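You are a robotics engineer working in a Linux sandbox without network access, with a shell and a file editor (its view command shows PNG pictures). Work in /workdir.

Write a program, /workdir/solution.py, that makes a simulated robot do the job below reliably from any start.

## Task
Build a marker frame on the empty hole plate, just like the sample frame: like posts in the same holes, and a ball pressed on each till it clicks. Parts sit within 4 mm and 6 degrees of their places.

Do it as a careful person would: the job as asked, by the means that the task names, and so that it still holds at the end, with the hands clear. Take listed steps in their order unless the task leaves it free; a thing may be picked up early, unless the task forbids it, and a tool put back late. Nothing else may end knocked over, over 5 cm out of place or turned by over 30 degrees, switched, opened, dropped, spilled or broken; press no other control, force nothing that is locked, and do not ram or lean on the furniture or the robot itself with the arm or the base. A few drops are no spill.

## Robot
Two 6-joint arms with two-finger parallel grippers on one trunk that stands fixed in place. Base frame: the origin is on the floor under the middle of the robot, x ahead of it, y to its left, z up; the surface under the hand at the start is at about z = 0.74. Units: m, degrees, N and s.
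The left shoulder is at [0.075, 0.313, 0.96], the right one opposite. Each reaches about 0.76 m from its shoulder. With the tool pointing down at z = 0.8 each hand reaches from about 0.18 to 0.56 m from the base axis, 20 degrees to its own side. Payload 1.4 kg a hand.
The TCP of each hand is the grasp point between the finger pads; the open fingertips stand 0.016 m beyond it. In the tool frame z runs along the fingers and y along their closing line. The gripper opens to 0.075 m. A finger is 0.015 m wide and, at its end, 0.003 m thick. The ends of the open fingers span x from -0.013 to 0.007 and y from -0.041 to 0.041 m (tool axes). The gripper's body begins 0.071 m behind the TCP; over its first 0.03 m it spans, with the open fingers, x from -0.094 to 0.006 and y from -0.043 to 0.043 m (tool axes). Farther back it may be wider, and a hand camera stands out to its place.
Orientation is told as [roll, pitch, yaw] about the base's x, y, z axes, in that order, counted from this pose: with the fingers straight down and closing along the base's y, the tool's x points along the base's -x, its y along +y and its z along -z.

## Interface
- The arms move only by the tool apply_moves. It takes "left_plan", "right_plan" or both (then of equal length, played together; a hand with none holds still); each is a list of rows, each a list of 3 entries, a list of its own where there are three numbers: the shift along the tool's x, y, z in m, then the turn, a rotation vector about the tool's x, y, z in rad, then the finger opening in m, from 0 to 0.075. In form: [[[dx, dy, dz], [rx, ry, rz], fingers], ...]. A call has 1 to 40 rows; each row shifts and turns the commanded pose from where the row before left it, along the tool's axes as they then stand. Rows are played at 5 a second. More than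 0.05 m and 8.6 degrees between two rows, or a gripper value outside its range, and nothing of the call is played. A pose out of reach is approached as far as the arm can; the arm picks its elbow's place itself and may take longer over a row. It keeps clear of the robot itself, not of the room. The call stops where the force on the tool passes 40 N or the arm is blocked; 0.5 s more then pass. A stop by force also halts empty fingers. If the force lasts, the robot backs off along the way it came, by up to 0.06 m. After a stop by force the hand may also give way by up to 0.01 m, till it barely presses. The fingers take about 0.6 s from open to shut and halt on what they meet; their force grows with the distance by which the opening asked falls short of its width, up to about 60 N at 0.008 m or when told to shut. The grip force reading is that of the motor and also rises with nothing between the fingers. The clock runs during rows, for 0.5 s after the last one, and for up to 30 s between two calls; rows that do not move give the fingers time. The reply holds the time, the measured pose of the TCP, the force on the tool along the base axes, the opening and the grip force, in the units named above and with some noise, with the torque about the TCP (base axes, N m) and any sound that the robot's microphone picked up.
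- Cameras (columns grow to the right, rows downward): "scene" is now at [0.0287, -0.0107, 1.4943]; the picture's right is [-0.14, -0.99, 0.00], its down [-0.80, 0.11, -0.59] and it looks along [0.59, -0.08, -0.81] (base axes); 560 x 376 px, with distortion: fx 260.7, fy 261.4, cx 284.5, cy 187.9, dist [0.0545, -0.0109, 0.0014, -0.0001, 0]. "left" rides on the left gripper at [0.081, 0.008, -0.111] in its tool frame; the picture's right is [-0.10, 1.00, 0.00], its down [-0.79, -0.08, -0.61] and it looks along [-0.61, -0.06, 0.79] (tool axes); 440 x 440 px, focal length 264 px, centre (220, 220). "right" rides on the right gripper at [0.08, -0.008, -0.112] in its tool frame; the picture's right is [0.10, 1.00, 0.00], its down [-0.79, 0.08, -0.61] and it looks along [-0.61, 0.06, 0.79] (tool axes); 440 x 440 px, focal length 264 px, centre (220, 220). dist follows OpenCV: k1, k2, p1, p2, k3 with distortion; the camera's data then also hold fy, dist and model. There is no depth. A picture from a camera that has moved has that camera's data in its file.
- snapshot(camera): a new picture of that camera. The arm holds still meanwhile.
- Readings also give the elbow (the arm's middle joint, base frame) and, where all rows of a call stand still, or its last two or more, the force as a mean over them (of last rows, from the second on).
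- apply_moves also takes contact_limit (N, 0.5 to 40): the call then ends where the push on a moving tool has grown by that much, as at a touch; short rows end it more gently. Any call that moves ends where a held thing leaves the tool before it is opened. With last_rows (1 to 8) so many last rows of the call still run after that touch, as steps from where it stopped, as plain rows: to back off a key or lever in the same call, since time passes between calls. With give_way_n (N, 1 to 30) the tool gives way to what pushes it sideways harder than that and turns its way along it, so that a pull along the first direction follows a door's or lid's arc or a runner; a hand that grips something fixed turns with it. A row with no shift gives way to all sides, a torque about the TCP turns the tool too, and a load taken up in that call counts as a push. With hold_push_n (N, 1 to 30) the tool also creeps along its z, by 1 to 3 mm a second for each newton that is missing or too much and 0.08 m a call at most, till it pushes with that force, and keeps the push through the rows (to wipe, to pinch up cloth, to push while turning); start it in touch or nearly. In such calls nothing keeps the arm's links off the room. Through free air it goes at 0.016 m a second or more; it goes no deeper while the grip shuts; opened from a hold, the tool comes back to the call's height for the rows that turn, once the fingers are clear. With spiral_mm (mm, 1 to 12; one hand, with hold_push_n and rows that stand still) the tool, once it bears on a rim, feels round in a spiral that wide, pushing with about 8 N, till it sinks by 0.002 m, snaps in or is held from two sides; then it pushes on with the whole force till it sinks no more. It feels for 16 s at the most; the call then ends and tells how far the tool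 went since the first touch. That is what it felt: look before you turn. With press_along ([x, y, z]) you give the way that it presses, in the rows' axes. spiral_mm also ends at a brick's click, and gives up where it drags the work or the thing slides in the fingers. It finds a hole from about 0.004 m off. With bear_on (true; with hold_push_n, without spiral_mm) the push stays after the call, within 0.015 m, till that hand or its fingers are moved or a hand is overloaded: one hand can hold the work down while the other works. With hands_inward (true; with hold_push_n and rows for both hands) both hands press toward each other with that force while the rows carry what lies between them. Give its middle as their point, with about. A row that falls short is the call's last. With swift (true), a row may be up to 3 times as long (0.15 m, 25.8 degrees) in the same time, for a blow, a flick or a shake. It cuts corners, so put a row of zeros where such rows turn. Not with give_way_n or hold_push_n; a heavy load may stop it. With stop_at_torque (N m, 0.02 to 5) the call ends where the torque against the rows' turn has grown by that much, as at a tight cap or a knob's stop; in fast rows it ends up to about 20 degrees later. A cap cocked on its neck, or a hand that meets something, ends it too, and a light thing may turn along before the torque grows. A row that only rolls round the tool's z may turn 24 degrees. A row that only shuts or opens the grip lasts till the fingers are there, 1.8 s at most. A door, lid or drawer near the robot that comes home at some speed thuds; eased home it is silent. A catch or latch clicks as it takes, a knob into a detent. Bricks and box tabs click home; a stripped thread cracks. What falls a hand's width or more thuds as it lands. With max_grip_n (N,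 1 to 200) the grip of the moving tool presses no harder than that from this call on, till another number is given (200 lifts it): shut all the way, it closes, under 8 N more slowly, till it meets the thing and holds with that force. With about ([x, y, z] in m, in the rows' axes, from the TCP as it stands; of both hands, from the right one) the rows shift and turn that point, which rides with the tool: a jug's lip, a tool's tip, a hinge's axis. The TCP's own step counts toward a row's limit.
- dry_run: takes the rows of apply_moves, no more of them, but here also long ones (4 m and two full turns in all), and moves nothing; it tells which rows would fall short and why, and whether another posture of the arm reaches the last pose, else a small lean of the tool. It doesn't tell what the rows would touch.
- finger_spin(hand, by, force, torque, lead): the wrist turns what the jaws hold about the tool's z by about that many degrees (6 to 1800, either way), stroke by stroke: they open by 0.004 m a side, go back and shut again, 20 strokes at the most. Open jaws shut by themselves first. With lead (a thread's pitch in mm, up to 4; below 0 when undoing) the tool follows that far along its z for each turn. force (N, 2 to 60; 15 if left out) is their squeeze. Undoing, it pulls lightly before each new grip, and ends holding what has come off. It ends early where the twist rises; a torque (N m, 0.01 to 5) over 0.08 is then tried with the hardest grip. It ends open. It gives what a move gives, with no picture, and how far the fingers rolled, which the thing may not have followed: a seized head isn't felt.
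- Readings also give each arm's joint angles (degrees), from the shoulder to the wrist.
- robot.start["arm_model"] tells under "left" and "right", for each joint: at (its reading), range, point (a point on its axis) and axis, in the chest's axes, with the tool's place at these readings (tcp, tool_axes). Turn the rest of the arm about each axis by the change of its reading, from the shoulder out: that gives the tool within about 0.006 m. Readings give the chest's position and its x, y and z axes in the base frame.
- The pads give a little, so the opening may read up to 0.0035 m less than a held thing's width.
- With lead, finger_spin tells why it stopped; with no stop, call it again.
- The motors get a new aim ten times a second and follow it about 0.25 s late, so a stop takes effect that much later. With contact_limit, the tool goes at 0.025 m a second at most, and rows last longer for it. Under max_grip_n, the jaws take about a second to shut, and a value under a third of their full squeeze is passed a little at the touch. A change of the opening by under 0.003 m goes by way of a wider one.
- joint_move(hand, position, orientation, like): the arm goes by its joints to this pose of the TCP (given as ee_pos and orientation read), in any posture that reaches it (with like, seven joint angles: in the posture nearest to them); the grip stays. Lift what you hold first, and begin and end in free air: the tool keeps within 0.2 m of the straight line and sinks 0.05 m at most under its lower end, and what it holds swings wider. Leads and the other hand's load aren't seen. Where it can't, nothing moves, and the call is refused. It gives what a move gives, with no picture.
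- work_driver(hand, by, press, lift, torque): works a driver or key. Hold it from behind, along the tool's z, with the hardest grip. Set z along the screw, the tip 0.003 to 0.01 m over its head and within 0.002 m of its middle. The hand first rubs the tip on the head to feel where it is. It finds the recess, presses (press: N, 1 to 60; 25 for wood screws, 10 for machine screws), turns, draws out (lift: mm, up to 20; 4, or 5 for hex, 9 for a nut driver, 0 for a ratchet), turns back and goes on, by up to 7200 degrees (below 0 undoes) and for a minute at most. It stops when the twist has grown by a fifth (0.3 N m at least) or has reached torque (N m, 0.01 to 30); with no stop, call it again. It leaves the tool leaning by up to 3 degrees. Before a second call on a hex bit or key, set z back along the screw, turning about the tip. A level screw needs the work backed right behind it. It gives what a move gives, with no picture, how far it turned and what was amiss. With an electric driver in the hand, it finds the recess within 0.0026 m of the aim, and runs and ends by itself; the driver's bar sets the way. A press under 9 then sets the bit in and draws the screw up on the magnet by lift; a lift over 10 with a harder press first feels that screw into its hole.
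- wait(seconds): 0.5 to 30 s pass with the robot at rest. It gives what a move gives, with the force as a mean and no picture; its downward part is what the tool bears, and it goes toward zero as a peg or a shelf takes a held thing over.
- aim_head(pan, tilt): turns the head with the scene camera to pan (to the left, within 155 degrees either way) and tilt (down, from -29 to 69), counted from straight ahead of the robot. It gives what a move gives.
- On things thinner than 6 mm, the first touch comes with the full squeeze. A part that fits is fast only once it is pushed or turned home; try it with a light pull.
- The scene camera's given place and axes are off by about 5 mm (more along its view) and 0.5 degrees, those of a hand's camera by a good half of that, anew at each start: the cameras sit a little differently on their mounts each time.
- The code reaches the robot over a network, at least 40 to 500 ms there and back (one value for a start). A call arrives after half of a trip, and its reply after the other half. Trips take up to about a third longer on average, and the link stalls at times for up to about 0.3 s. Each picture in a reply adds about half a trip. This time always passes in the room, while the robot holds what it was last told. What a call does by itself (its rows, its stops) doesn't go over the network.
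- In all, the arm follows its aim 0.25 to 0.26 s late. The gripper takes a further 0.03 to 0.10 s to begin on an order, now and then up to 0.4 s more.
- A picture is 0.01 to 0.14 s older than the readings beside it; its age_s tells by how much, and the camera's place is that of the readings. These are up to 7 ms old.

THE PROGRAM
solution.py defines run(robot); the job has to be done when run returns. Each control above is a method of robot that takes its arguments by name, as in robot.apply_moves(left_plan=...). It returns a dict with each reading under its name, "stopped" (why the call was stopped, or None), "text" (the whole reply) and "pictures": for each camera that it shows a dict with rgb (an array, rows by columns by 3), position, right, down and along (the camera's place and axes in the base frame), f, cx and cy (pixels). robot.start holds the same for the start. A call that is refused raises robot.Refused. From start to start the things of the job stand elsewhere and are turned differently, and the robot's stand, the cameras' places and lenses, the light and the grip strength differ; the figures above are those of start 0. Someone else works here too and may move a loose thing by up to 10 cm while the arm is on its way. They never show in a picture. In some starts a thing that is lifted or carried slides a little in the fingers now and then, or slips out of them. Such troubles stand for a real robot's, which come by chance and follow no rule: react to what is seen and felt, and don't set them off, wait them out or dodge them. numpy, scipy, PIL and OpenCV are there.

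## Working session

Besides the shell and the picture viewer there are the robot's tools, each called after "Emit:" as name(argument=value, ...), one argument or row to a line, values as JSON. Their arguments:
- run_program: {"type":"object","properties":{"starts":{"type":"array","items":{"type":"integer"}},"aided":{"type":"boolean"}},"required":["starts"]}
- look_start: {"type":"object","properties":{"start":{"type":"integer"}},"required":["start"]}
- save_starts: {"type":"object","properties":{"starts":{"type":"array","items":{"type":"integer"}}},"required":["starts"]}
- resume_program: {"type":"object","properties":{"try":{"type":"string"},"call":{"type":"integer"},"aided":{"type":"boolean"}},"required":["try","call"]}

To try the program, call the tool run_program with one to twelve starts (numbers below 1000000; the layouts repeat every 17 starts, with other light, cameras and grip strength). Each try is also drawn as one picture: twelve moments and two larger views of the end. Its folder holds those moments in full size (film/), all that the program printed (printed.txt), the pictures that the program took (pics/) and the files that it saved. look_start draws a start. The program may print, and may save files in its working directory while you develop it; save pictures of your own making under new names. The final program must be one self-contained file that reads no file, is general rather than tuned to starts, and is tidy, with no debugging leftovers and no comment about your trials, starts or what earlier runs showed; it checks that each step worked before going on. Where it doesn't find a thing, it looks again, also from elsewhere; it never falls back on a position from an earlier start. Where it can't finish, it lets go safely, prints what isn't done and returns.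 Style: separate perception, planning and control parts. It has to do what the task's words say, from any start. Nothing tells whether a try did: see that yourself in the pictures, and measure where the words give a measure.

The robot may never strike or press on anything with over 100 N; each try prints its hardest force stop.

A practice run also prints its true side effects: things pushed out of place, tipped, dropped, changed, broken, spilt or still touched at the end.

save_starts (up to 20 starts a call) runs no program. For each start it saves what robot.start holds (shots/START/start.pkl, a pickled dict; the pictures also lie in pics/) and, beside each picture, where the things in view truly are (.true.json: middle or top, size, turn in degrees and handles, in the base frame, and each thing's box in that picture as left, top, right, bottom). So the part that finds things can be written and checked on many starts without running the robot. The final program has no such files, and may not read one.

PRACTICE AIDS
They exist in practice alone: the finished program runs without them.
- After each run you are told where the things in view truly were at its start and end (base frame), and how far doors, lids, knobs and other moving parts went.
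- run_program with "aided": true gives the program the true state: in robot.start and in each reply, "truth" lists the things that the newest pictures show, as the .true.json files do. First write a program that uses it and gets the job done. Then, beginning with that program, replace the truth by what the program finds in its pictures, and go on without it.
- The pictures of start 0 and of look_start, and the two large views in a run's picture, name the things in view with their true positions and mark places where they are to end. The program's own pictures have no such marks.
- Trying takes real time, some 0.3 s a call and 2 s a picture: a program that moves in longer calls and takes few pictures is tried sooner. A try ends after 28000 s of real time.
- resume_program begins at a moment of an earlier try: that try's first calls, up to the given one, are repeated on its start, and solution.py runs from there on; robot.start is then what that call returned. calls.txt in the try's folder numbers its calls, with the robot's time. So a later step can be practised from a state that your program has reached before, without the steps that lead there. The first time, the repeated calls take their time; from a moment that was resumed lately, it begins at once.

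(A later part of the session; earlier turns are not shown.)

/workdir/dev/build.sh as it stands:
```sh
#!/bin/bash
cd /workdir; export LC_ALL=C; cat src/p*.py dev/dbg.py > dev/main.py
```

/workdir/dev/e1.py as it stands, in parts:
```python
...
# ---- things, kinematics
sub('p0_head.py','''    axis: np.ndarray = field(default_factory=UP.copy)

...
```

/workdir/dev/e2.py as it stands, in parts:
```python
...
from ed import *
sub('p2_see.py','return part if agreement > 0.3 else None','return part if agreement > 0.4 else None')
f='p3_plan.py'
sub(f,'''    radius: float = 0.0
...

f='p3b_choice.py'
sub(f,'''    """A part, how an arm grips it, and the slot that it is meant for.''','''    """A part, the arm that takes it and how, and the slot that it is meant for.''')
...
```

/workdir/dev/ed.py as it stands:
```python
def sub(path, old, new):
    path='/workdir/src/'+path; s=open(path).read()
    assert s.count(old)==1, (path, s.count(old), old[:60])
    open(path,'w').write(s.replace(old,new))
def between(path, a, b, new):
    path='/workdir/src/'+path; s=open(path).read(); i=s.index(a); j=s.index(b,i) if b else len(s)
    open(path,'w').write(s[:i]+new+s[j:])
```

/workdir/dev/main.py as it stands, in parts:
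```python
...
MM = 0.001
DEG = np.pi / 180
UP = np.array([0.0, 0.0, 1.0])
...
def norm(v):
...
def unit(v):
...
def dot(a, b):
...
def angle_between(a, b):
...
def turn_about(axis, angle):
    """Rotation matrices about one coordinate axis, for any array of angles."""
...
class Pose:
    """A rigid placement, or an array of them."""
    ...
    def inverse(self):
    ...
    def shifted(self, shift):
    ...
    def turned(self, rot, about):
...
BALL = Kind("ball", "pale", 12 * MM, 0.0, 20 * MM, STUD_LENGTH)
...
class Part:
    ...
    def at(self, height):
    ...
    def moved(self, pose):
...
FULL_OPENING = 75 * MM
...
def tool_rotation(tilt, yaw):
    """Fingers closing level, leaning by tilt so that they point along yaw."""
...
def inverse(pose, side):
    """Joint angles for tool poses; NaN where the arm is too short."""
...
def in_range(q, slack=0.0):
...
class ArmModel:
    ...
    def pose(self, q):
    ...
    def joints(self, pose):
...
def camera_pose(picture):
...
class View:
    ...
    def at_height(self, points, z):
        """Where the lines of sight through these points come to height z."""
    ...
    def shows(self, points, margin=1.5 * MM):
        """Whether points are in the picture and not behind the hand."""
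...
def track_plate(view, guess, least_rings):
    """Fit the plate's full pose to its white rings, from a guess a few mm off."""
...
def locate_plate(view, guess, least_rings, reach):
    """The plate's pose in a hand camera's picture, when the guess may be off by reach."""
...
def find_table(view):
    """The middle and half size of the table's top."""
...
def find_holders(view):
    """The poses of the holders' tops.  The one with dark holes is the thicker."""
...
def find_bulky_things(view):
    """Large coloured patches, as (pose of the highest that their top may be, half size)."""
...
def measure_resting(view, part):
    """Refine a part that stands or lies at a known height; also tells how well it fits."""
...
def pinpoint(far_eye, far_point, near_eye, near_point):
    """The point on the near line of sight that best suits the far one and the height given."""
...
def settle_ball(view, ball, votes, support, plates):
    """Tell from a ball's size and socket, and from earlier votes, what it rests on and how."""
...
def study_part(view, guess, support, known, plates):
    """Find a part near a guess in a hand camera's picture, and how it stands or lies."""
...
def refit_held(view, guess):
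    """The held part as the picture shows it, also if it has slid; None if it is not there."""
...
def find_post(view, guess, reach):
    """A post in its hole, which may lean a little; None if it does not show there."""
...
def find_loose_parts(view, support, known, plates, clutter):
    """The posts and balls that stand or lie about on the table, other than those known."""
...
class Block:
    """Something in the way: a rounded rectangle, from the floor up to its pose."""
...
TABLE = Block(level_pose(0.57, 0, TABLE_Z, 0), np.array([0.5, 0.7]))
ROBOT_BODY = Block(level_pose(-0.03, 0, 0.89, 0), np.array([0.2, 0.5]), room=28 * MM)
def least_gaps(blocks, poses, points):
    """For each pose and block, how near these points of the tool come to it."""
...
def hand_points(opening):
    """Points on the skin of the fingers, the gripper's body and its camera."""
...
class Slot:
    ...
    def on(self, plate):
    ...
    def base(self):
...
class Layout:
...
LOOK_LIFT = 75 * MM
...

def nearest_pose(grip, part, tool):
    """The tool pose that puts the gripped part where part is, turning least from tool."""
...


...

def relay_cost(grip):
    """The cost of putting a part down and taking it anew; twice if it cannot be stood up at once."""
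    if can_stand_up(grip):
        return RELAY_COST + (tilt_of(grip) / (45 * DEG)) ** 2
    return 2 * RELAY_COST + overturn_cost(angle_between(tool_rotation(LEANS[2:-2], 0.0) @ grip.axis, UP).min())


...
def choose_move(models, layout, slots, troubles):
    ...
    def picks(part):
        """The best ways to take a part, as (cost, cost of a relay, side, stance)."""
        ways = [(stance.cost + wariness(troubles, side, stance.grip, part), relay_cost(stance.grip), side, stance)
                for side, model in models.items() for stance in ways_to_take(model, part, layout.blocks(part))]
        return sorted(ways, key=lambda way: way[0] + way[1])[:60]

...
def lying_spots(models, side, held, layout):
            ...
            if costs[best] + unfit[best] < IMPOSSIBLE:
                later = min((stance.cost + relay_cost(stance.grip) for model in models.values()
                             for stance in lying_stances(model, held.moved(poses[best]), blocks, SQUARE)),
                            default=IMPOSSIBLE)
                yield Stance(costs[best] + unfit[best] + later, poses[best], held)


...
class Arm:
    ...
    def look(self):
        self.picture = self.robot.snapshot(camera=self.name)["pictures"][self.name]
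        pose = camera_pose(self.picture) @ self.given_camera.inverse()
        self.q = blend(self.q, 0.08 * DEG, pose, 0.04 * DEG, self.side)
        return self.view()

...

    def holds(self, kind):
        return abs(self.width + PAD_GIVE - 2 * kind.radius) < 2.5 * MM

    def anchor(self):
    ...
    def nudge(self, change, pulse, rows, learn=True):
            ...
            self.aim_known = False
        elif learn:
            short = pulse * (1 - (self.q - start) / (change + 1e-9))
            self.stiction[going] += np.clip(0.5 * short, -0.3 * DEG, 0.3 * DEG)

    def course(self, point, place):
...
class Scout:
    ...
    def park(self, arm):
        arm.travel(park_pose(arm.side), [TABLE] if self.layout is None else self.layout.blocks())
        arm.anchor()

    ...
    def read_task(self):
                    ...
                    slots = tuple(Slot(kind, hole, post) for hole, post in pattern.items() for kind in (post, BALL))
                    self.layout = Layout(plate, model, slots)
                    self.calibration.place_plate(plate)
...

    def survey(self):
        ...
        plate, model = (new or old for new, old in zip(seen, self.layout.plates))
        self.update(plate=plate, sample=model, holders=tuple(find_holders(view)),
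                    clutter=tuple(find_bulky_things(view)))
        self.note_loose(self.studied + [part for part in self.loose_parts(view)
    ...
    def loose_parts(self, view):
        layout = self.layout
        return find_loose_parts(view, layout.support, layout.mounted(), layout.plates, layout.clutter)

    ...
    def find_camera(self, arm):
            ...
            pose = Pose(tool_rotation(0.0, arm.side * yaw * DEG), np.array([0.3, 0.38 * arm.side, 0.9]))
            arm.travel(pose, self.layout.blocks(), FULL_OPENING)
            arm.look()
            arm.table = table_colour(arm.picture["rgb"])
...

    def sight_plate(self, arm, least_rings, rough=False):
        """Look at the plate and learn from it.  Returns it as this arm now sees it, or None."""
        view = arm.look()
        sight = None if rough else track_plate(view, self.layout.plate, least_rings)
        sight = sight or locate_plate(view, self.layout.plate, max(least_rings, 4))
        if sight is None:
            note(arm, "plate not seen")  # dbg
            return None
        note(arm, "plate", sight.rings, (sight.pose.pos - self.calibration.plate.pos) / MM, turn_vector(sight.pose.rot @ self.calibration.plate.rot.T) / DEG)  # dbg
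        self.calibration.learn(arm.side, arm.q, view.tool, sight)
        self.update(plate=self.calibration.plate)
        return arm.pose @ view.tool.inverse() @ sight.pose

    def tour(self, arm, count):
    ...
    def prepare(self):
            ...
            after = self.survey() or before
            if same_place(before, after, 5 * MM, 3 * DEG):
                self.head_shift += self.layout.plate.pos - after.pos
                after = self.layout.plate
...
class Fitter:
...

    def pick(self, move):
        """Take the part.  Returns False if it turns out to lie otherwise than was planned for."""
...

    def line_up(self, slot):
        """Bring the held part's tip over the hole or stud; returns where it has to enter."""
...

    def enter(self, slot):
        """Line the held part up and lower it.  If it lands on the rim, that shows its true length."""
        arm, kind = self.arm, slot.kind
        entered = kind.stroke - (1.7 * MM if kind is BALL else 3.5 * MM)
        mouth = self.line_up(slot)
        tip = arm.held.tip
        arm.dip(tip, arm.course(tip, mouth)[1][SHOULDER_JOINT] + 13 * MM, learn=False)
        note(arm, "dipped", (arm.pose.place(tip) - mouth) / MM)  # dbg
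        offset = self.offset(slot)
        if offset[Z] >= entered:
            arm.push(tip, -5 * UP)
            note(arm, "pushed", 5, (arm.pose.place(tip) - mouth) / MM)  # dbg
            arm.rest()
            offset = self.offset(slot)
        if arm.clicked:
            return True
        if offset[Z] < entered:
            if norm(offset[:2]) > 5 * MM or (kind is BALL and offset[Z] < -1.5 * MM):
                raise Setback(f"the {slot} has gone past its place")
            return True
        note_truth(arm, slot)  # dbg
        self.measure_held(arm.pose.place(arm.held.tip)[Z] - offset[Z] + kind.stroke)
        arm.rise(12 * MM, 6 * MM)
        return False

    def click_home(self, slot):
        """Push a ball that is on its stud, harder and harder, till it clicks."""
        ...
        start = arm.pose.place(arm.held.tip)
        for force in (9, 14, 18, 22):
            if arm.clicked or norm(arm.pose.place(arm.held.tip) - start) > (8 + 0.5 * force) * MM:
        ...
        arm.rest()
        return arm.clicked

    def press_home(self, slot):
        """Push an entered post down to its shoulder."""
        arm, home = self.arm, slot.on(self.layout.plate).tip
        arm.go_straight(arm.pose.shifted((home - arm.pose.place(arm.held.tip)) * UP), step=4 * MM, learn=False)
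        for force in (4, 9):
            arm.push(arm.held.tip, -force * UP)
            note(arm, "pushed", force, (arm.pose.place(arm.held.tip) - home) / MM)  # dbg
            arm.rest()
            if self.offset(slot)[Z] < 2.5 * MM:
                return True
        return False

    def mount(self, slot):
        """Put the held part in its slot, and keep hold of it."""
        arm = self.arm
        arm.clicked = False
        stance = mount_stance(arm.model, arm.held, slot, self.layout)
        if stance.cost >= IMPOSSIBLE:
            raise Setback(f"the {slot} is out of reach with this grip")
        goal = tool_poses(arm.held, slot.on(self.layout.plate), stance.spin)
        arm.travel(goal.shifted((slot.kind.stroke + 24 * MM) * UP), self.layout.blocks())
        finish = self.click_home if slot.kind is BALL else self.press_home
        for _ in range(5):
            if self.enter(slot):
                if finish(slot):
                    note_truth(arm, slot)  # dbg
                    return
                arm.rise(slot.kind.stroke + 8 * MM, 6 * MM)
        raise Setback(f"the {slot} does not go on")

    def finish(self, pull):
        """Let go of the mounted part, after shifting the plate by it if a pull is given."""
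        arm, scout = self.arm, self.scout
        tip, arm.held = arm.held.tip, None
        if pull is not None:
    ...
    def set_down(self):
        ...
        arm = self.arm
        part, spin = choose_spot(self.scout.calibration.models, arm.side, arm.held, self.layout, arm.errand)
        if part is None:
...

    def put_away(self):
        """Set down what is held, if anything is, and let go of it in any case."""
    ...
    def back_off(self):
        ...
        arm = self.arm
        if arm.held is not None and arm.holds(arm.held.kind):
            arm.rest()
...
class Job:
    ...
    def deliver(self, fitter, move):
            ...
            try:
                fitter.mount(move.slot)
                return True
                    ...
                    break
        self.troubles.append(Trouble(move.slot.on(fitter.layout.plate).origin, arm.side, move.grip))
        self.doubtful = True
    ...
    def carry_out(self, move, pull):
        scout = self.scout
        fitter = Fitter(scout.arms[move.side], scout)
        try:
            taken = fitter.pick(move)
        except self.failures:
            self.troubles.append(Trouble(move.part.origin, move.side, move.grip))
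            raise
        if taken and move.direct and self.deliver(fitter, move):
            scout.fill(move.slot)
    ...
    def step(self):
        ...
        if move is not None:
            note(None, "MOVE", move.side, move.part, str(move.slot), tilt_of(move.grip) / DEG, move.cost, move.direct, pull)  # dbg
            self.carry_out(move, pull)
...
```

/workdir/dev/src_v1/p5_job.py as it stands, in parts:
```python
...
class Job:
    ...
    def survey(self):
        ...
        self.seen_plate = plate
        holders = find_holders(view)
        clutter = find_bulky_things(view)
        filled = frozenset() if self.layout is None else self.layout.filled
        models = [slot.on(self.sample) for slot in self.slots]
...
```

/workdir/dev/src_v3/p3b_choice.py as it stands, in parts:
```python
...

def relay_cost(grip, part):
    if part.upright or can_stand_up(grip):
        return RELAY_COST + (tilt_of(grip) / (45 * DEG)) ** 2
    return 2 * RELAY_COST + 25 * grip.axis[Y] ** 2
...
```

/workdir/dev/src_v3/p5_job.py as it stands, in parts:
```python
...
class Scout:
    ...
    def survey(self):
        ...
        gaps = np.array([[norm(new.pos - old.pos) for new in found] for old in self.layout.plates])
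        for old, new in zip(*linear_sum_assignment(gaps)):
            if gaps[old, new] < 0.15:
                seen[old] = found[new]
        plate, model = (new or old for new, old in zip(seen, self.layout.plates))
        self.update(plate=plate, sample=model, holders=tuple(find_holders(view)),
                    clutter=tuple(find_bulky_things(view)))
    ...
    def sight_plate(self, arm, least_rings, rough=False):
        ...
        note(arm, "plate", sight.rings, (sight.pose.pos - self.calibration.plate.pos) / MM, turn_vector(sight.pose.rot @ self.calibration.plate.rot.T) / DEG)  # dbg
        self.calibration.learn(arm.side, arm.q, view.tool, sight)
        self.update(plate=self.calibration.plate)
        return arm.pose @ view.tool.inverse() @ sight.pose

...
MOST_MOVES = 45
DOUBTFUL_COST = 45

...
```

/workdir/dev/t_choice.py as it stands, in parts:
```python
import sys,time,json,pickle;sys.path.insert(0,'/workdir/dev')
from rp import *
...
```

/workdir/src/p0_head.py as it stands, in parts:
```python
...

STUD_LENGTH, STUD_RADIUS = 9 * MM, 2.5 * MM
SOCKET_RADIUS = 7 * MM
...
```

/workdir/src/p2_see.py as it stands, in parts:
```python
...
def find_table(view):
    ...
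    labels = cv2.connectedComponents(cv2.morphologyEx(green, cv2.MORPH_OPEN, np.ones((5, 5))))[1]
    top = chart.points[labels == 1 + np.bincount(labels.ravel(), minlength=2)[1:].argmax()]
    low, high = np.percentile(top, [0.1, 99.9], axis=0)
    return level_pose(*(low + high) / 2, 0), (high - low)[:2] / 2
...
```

```bash
cd /workdir && cat > dev/e3.py <<'E'
import sys;sys.path.insert(0,'/workdir/dev')
from ed import *
f='p3b_choice.py'
sub(f,'''def relay_cost(grip):''','''def relay_cost(grip, part):''')
sub(f,'''    if can_stand_up(grip):
        return RELAY''','''    if part.upright or can_stand_up(grip):
        return RELAY''')
sub(f,'''        ways = [(stance.cost + wariness(troubles, side, stance.grip, part), relay_cost(stance.grip), side, stance)
                for side''','''        ways = [(stance.cost + wariness(troubles, side, stance.grip, part),
                 relay_cost(stance.grip, part), side, stance)
                for side''')
sub(f,'''                later = min((stance.cost + relay_cost(stance.grip) for model in models.values()
                             for stance in lying_stances(model, held.moved(poses[best]), blocks, SQUARE)),
                            default=IMPOSSIBLE)''','''                part = held.moved(poses[best])
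                later = min((stance.cost + relay_cost(stance.grip, part) for model in models.values()
                             for stance in lying_stances(model, part, blocks, SQUARE)), default=IMPOSSIBLE)''')
f='p3_plan.py'
sub(f,'''def nearest_pose(grip, part, tool):''','''def shifted_to(stance, part):
    """A stance's tool pose, following the part to where it has been found since."""
    tool, planned = stance.tool, stance.grip.moved(stance.tool)
    swing = np.arctan2(np.cross(planned.axis, part.axis)[Z], dot(planned.axis[:2], part.axis[:2]))
    if not part.upright and abs(swing) < 15 * DEG:
        tool = tool.turned(turn_about(Z, swing), planned.middle)
    return tool.shifted(part.middle - planned.middle)


def nearest_pose(grip, part, tool):''')
f='p4_ctrl.py'
between(f,'''        pose = camera_pose(self.picture) @''','''        return self.view()''','')
sub(f,'''    def holds(self, kind):
        return abs(self.width + PAD_GIVE - 2 * kind.radius) < 2.5 * MM
''','''    def holds(self, part):
        """Whether the fingers are as far apart as a part of the tool frame asks."""
        endwise = abs(part.axis[Y]) > 0.6
        return -2.5 * MM < self.width + PAD_GIVE - 2 * part.kind.radius < (11 if endwise else 2.5) * MM
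''')
f='p5_job.py'
sub(f,'''[TABLE] if self.layout is None''','''[TABLE, ROBOT_BODY] if self.layout is None''')
sub(f,'self.layout = Layout(plate, model, slots)','self.layout = Layout(Block(*find_table(view)), plate, model, slots)')
sub(f,'''        self.update(plate=plate, sample=model, holders=tuple(find_holders(view)),
                    clutter=tuple(find_bulky_things(view)))''','''        holders = find_holders(view)
        holders += [old for old in self.layout.holders if all(norm(old.pos - new.pos) > 0.1 for new in holders)]
        self.update(plate=plate, sample=model, holders=tuple(holders[:2]), clutter=tuple(find_bulky_things(view)))''')
sub(f,'''        return find_loose_parts(view, layout.support, layout.mounted(), layout.plates, layout.clutter)''',
'''        parts = find_loose_parts(view, layout.support, layout.mounted(), layout.plates, layout.clutter)
        return [part for part in parts if layout.on_table(part)]''')
between(f,'''    def sight_plate''','''        note(arm, "plate", sight''','''    def sight_plate(self, arm, least_rings, rough=False):
        """Look at the plate and learn from it.  Returns it as this arm now sees it, or None.

        A rough look is one of an arm that is hardly calibrated yet.
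        """
        view, expected = arm.look(), self.layout.plate
        reach = (20 * MM + 0.15 * norm(view.eye - expected.pos)) if rough else 15 * MM
        sight = None if rough else track_plate(view, expected, least_rings)
        sight = sight or locate_plate(view, expected, max(least_rings, 4), reach)
        if sight is None:
            note(arm, "plate not seen")  # dbg
            return None
''')
sub(f,'''            if same_place(before, after, 5 * MM, 3 * DEG):
                self.head_shift''','''            if same_place(before, after, 5 * MM, 3 * DEG) and same_place(self.layout.plate, after, 30 * MM, 4 * DEG):
                self.head_shift''')
sub(f,'''                arm.travel(pose, self.layout.blocks(), FULL_OPENING)
                found += self.loose_parts(arm.look())''','''                if in_range(arm.model.joints(pose)):
                    arm.travel(pose, self.layout.blocks(), FULL_OPENING)
                    found += self.loose_parts(arm.look())''')
between(f,'''    def pick(self, move):''','''    def line_up''','''    def study(self, move):
        """Look at the part from above the planned grip; returns the view and the part as it shows."""
        arm, layout = self.arm, self.layout
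        arm.travel(move.stance.tool.shifted(LOOK_LIFT * UP), layout.blocks(), pick_opening(move.stance.grip) + 6 * MM)
        view = arm.look()
        found = study_part(view, move.part, layout.support, layout.mounted(), layout.plates)
        if found is None or norm(found.middle - move.part.middle) > 12 * MM:
            self.scout.ghosts.append(move.part)
        if found is None or not layout.on_table(found):
            self.scout.replace_part(move.part, None)
            raise Setback(f"the {move.part.kind.name} is not where it was")
        self.scout.replace_part(move.part, found)
        return view, found

    def pick(self, move):
        """Take the part.  Returns False if it turns out to lie otherwise than was planned for."""
        arm, grip, kind = self.arm, move.stance.grip, move.part.kind
        far_view, found = self.study(move)
        if angle_between(found.axis, move.part.axis) > 20 * DEG or norm(found.middle - move.part.middle) > 12 * MM:
            return False

        goal = shifted_to(move.stance, found)
        arm.go_straight(goal.shifted(1 * MM * UP), pick_opening(grip))
        heights = (-2.5 * MM, 3 * MM) if found.upright else (-1 * MM, 2 * MM)
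        self.scout.replace_part(found, None)
        for _ in range(4):
            view = arm.look()
            part, agreement = measure_resting(view, found)
            note(arm, "at", agreement, part, (pinpoint(far_view.eye, found.origin, view.eye, part.origin) - part.origin) / MM)  # dbg
            if agreement < 0.35:
                raise Setback(f"the {kind.name} has moved")
            part = replace(part, origin=pinpoint(far_view.eye, found.origin, view.eye, part.origin))
            place = goal.place(PAD) + part.middle - found.middle
            if arm.steer(PAD, place, heights, np.array([0, 0, 0, 2, 1.1, 0]) * MM):
                break
        if kind is BALL:
            ball = settle_ball(view, part, found.votes, self.layout.support, self.layout.plates)
            if ball.upright != found.upright:
                self.scout.replace_part(None, ball)
                arm.rise(45 * MM)
                return False
            part = replace(part, axis=ball.axis)
        self.grasp(part)
        arm.errand = move.slot
        arm.rise(22 * MM, 6 * MM)
        return True

    def grasp(self, part):
        """Shut the fingers.  That squares a post, and brings a part to the middle between them."""
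        arm, kind = self.arm, part.kind
        held = part.moved(arm.pose.inverse())
        note(arm, "gripping", held.origin / MM, held.axis)  # dbg
        held = Part(kind, held.origin * [1, 0, 1], unit(held.axis * [1, not part.upright and kind is BALL, 1]))
        arm.rest(0.0)
        note(arm, "gripped")  # dbg
        if not arm.holds(held):
            raise Setback(f"the fingers missed the {kind.name}")
        spare = arm.width + PAD_GIVE - 2 * kind.radius
        if spare > 2.5 * MM:
            held = replace(held, origin=held.origin + [0, np.sign(held.axis[Y]) * spare / 2, 0])
        arm.held = held

    def measure_held(self, tip_height=None):
        """Refit the held part in the last picture, keeping its tip's depth unless its height is given.

        Returns whether the part showed.
        """
        arm = self.arm
        view, guess = arm.view(), arm.held.moved(arm.pose)
        if not arm.holds(arm.held):
            raise Setback(f"the {guess.kind.name} has slipped out")
        part = refit_held(view, guess)
        if part is None:
            return False
        ray = unit(part.tip - view.eye)
        if tip_height is None:
            tip = view.eye + ray * dot(guess.tip - view.eye, ray)
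        else:
            tip = view.at_height(part.tip, tip_height)
        held = replace(guess, origin=guess.origin + tip - guess.tip).moved(arm.pose.inverse())
        note(arm, "held", (held.origin - arm.held.origin) / MM, "size cue z", (part.tip - tip)[Z] / MM, "view", angle_between(ray, -UP) / DEG)  # dbg
        arm.held = held
        return True

    def sight_slot(self, slot, lowered=False):
        """Look at the slot and the held part; returns the part as it would sit there."""
        plate = self.scout.sight_plate(self.arm, 2)
        if not self.measure_held() and not lowered:
            raise Setback(f"the {slot.kind.name} has slipped")
        if slot.kind is BALL:
            post = find_post(self.arm.view(), slot.base.on(plate or self.layout.plate), (0.3 if plate else 2) * MM)
            if post is not None:
                return Part(BALL, post.at(slot.post.body + BALL.below))
            if not lowered:
                raise Setback(f"the {slot.base} does not show")
        if plate is None and not lowered:
            raise Setback("the plate is not where it was")
        return slot.on(plate or self.layout.plate)

    def offset(self, slot):
        """Look where the lowered part is, counted from its home."""
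        home = self.sight_slot(slot, lowered=True).tip
        note(self.arm, "gap", (self.arm.pose.place(self.arm.held.tip) - home) / MM)  # dbg
        return self.arm.pose.place(self.arm.held.tip) - home

    def learn_length(self, slot, offset):
        """The part has landed on the rim, and that shows how far it truly sticks out of the fingers."""
        miss = slot.kind.stroke - offset[Z]
        note_truth(self.arm, slot)  # dbg
        if abs(miss) < 8 * MM:
            self.measure_held(self.arm.pose.place(self.arm.held.tip)[Z] + miss)

''')
between(f,'''    def enter(self, slot):''','''    def click_home''','''    def enter(self, slot):
        """Line the held part up and lower it; returns whether it has gone in."""
        arm, kind = self.arm, slot.kind
        entered = kind.stroke - (1.7 * MM if kind is BALL else 3.5 * MM)
        mouth = self.line_up(slot)
        tip = arm.held.tip
        arm.dip(tip, arm.course(tip, mouth)[1][SHOULDER_JOINT] + 13 * MM, learn=False)
        note(arm, "dipped", (arm.pose.place(tip) - mouth) / MM)  # dbg
        offset = self.offset(slot)
        if offset[Z] >= entered:
            arm.push(tip, -5 * UP)
            note(arm, "pushed", 5, (arm.pose.place(tip) - mouth) / MM)  # dbg
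            offset = self.offset(slot)
        if arm.clicked:
            return True
        if offset[Z] >= entered:
            self.learn_length(slot, offset)
            return False
        if norm(offset[:2]) > 5 * MM or (kind is BALL and offset[Z] < -1.5 * MM):
            raise Setback(f"the {slot} has gone past its place")
        return True

''')
sub(f,'for force in (9, 14, 18, 22):','for force in (9, 14, 18, 22, 26):')
between(f,'''    def press_home''','''    def finish(self''','''    def press_home(self, slot):
        """Push an entered post down to its shoulder."""
        arm, home = self.arm, slot.on(self.layout.plate).tip
        arm.go_straight(arm.pose.shifted((home - arm.pose.place(arm.held.tip)) * UP), step=4 * MM, learn=False)
        for force in (4, 9):
            arm.push(arm.held.tip, -force * UP)
            note(arm, "pushed", force, (arm.pose.place(arm.held.tip) - home) / MM)  # dbg
            offset = self.offset(slot)
            if offset[Z] < 2.5 * MM:
                return True
        self.learn_length(slot, offset)
        return False

    def mount(self, move):
        """Put the held part in its slot, and keep hold of it."""
        arm, slot = self.arm, move.slot
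        arm.clicked = False
        stance = mount_stance(arm.model, move.stance.grip, slot, self.layout)
        if stance.cost >= IMPOSSIBLE:
            raise Setback(f"the {slot} is out of reach with this grip")
        goal = nearest_pose(arm.held, slot.on(self.layout.plate), stance.tool)
        arm.travel(goal.shifted((slot.kind.stroke + 24 * MM) * UP), self.layout.blocks())
        finish = self.click_home if slot.kind is BALL else self.press_home
        for _ in range(5):
            entered = self.enter(slot)
            if entered and finish(slot):
                note_truth(arm, slot)  # dbg
                arm.rest()
                return
            arm.rest()
            arm.rise(slot.kind.stroke + 8 * MM if entered else 12 * MM, 6 * MM)
        raise Setback(f"the {slot} does not go on")

''')
sub(f,'''        arm.rest()
        return arm.clicked
''','''        return arm.clicked
''')
between(f,'''        part, spin = choose_spot''','''    def put_away''','''        stance = choose_spot(self.scout.calibration.models, arm.side, arm.held, self.layout, arm.errand)
        if stance is None:
            raise Setback(f"there is no spot for the {arm.held.kind.name}")
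        part = arm.held.moved(stance.tool)
        note(arm, "SET DOWN", part, stance.cost)  # dbg
        arm.travel(stance.tool.shifted(20 * MM * UP), self.layout.blocks())
        arm.look()
        self.measure_held()
        for depth in np.arange(4, 20, 5) * MM:
            goal = nearest_pose(arm.held, part, arm.pose).shifted(-depth * UP)
            arm.go_straight(goal, step=3 * MM, learn=False)
            note(arm, "down", (arm.pose.place(arm.held.origin) - part.origin) / MM)  # dbg
            if (arm.pose.pos - goal.pos)[Z] > 2 * MM:
                break
        self.scout.replace_part(None, part)

''')
sub(f,'arm.holds(arm.held.kind):','arm.holds(arm.held):')
sub(f,'fitter.mount(move.slot)','fitter.mount(move)')
sub(f,'arm.side, move.grip))','arm.side, move.stance.grip))')
between(f,'''        try:
            taken = fitter.pick''','''        if taken and''','''        taken = False
        try:
            taken = fitter.pick(move)
        finally:
            if not taken and move.part in studied:
                self.troubles.append(Trouble(move.part.origin, move.side, move.stance.grip))
''')
sub(f,'''        fitter = Fitter(scout.arms[move.side], scout)
''','''        fitter, studied = Fitter(scout.arms[move.side], scout), list(scout.studied)
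''')
sub(f,'tilt_of(move.grip) / DEG, move.cost','tilt_of(move.stance.grip) / DEG, move.cost')
E
python3 dev/e3.py && bash dev/build.sh && grep -n "move.grip\|tool_poses\|best_stance\|grips_for\|BACK_WALL\|level_grip\|\.spin" dev/main.py
```

```text
(no output)
```

```bash
cd /workdir && cat > dev/e4.py <<'E'
import sys;sys.path.insert(0,'/workdir/dev')
from ed import *
f='p5_job.py'
sub(f,'if not taken and move.part in studied:','if not taken:')
sub(f,'fitter, studied = Fitter(scout.arms[move.side], scout), list(scout.studied)','fitter = Fitter(scout.arms[move.side], scout)')
sub(f,'DOUBTFUL_COST = 45','DOUBTFUL_COST = 65')
sub(f,'''rough=False):
        """Look at the plate and learn from it.''','''rough=False, learn=True):
        """Look at the plate and learn from it.''')
sub(f,'''        self.calibration.learn(arm.side, arm.q, view.tool, sight)
        self.update(plate=self.calibration.plate)
''','''        if learn:
            self.calibration.learn(arm.side, arm.q, view.tool, sight)
            self.update(plate=self.calibration.plate)
''')
sub(f,'plate = self.scout.sight_plate(self.arm, 2)','plate = self.scout.sight_plate(self.arm, 2, learn=not lowered)')
E
python3 dev/e4.py && bash dev/build.sh && cat > dev/final.py <<'E'
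import glob,re
s=''.join(open(f).read() for f in sorted(glob.glob('/workdir/src/p*.py'),key=lambda f:f.encode()))
s=''.join(l for l in s.splitlines(True) if not l.rstrip().endswith('# dbg'))
s=re.sub(r'\n+(# ={20,}\n# .*\n# ={20,})',r'\n\n\n\1',s)
s=s.replace('linear_sum_assignment\nfrom scipy.spatial.transform import Rotation\n\n\n','linear_sum_assignment\nfrom scipy.spatial.transform import Rotation\n\n')
open('/workdir/dev/final_solution.py','w').write(s)
print(len(s.splitlines()),'lines; longest',max(map(len,s.splitlines())))
E
python3 dev/final.py && cat > dev/undef.py <<'E'
"""Poor man's pyflakes: unknown globals and unused top-level names / methods."""
import ast,builtins,sys,re,symtable
src=open('/workdir/dev/final_solution.py').read();tree=ast.parse(src)
st=symtable.symtable(src,'f','exec');top={s.get_name() for s in st.get_symbols() if s.is_assigned() or s.is_imported() or s.is_namespace()}
def walk(t):
    for s in t.get_symbols():
        n=s.get_name()
        if s.is_global() and s.is_referenced() and n not in top and not hasattr(builtins,n):print('undefined',n,'in',t.get_name())
        if t.get_type()=='function' and s.is_local() and not s.is_referenced() and n not in('_','self','.0') and not any(n in [x.get_name() for x in c.get_symbols()] for c in t.get_children()):print('unused local',n,'in',t.get_name())
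    for c in t.get_children():walk(c)
walk(st)
names=set(top)|{n.name for n in ast.walk(tree) if isinstance(n,ast.FunctionDef)}|{n.attr for n in ast.walk(tree) if isinstance(n,ast.Attribute) and isinstance(n.ctx,ast.Store)}
for n in sorted(names):
    if len(re.findall(r'\b'+n+r'\b',src))<2 and not n.startswith('__'):print('unused',n)
E
python3 dev/undef.py; cat > dev/t_misc.py <<'E'
import sys;sys.path.insert(0,'/workdir/dev')
from t_choice import *
for side,m in Calibration().models.items():
    for p in search_poses(side)+[park_pose(side)]+[Pose(tool_rotation(0.0, side * yaw * DEG), np.array([0.3, 0.38 * side, 0.9])) for yaw in (0,-20,-35,15,-50)]:
        print(np.round(m.joints(p)/DEG),in_range(m.joints(p)),np.round(1000*least_gaps([ROBOT_BODY],p[None],hand_points(0.075))),np.round(np.abs(p.place(hand_points(0.075))[:,1]).max(),3))
for i in range(17):
    L=truth_layout(i)[0];print(i,L.table.pose.pos[:2]-L.table.half,L.table.pose.pos[:2]+L.table.half,[round(h.pos[2],3) for h in L.holders])
E
python3 dev/t_misc.py
```

```text
2506 lines; longest 118
unused local nests in find_holders
unused local limit in find_holders
unused local support in settle_ball
unused local slide in refit_held
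unused local view in read_pattern
unused local plate in read_pattern
unused local size in __init__
unused local placed in least_gaps
unused local reach in least_gaps
unused local but in mounted
unused local point in support
unused local pad in upright_grips
unused local height in upright_grips
unused local side in search_poses
unused local best_move in choose_move
unused local kind in choose_move
unused local part in picks
unused local others in choose_pull
unused local places in farthest
unused local old in replace_part
unused local slot in click_home
unused STUD_RADIUS
[-13.  10. 104.  77.  91.  -8.] True [[107.]] 0.427
[ 18.  13.  99.  77.  92. -16.] True [[109.]] 0.308
[39. 27. 77. 75. 89. -1.] True [[136.]] 0.165
[24. 40. 56. 73. 89. -1.] True [[50.]] 0.196
[-0. 30. 73. 67. 90. -0.] True [[50.]] 0.361
[-22.   1. 108.  71.  90. -12.] True [[102.]] 0.466
[-16.   9. 114.  57.  90. -16.] True [[119.]] 0.441
[-13.   7. 116.  57.  90. -33.] True [[109.]] 0.44
[-11.   6. 118.  57.  90. -46.] True [[100.]] 0.459
[-18.   9. 114.  57.  90.  -3.] True [[113.]] 0.456
[-10.   4. 120.  57.  90. -60.] True [[93.]] 0.474
[-13.  10. 104.  77.  91.  -8.] True [[107.]] 0.427
[ 18.  13.  99.  77.  92. -16.] True [[109.]] 0.308
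[39. 27. 77. 75. 89. -1.] True [[136.]] 0.165
[24. 40. 56. 73. 89. -1.] True [[50.]] 0.196
[-0. 30. 73. 67. 90. -0.] True [[50.]] 0.361
[-22.   1. 108.  71.  90. -12.] True [[102.]] 0.466
[-16.   9. 114.  57.  90. -16.] True [[119.]] 0.441
[-13.   7. 116.  57.  90. -33.] True [[109.]] 0.44
[-11.   6. 118.  57.  90. -46.] True [[100.]] 0.459
[-18.   9. 114.  57.  90.  -3.] True [[113.]] 0.456
[-10.   4. 120.  57.  90. -60.] True [[93.]] 0.474
0 [ 0.18 -0.59] [0.95 0.66] [np.float64(0.76), np.float64(0.752)]
1 [ 0.19 -0.68] [0.96 0.55] [np.float64(0.752), np.float64(0.76)]
2 [ 0.19 -0.61] [0.97 0.6 ] [np.float64(0.76), np.float64(0.752)]
3 [ 0.2  -0.68] [0.96 0.5 ] [np.float64(0.752), np.float64(0.76)]
4 [ 0.2  -0.49] [0.99 0.67] [np.float64(0.752), np.float64(0.76)]
5 [ 0.18 -0.54] [0.74 0.67] [np.float64(0.752), np.float64(0.76)]
6 [ 0.19 -0.59] [0.96 0.62] [np.float64(0.76), np.float64(0.752)]
7 [ 0.19 -0.64] [0.96 0.6 ] [np.float64(0.76), np.float64(0.752)]
8 [ 0.18 -0.64] [0.96 0.61] [np.float64(0.752), np.float64(0.76)]
9 [ 0.19 -0.54] [0.96 0.65] [np.float64(0.76), np.float64(0.752)]
10 [ 0.19 -0.54] [0.95 0.68] [np.float64(0.76), np.float64(0.752)]
11 [ 0.18 -0.54] [0.94 0.66] [np.float64(0.76), np.float64(0.752)]
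12 [ 0.2  -0.65] [0.96 0.5 ] [np.float64(0.76), np.float64(0.752)]
13 [ 0.19 -0.51] [0.94 0.65] [np.float64(0.76), np.float64(0.752)]
14 [ 0.19 -0.67] [0.95 0.55] [np.float64(0.752), np.float64(0.76)]
15 [ 0.18 -0.54] [0.94 0.68] [np.float64(0.76), np.float64(0.752)]
16 [ 0.18 -0.64] [0.94 0.6 ] [np.float64(0.76), np.float64(0.752)]
```

```bash
cd /workdir && cat > dev/e5.py <<'E'
import sys;sys.path.insert(0,'/workdir/dev')
from ed import *
sub('p2_see.py','''    top = chart.points[labels == 1 + np.bincount(labels.ravel(), minlength=2)[1:].argmax()]
''','''    areas = np.bincount(labels.ravel(), minlength=2)
    top = chart.points[(labels > 0) & (areas[labels] > areas[1:].max() / 20)]
''')
sub('p0_head.py','STUD_LENGTH, STUD_RADIUS = 9 * MM, 2.5 * MM','STUD_LENGTH = 9 * MM')
E
python3 dev/e5.py && bash dev/build.sh && python3 dev/t_misc.py | tail -17 | cut -c1-32; cmp solution.py dev/stub_main.py
```

```text
0 [ 0.18 -0.59] [0.95 0.66] [np.
1 [ 0.19 -0.68] [0.96 0.55] [np.
2 [ 0.19 -0.61] [0.97 0.6 ] [np.
3 [ 0.2  -0.68] [0.96 0.5 ] [np.
4 [ 0.2  -0.55] [1.   0.67] [np.
5 [ 0.18 -0.54] [0.94 0.67] [np.
6 [ 0.19 -0.59] [0.96 0.62] [np.
7 [ 0.19 -0.64] [0.96 0.6 ] [np.
8 [ 0.18 -0.64] [0.96 0.61] [np.
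9 [ 0.19 -0.54] [0.96 0.65] [np.
10 [ 0.19 -0.54] [0.95 0.68] [np
11 [ 0.18 -0.54] [0.94 0.66] [np
12 [ 0.2  -0.65] [0.96 0.5 ] [np
13 [ 0.19 -0.51] [0.94 0.65] [np
14 [ 0.19 -0.67] [0.95 0.55] [np
15 [ 0.18 -0.54] [0.94 0.68] [np
16 [ 0.18 -0.64] [0.94 0.6 ] [np
```

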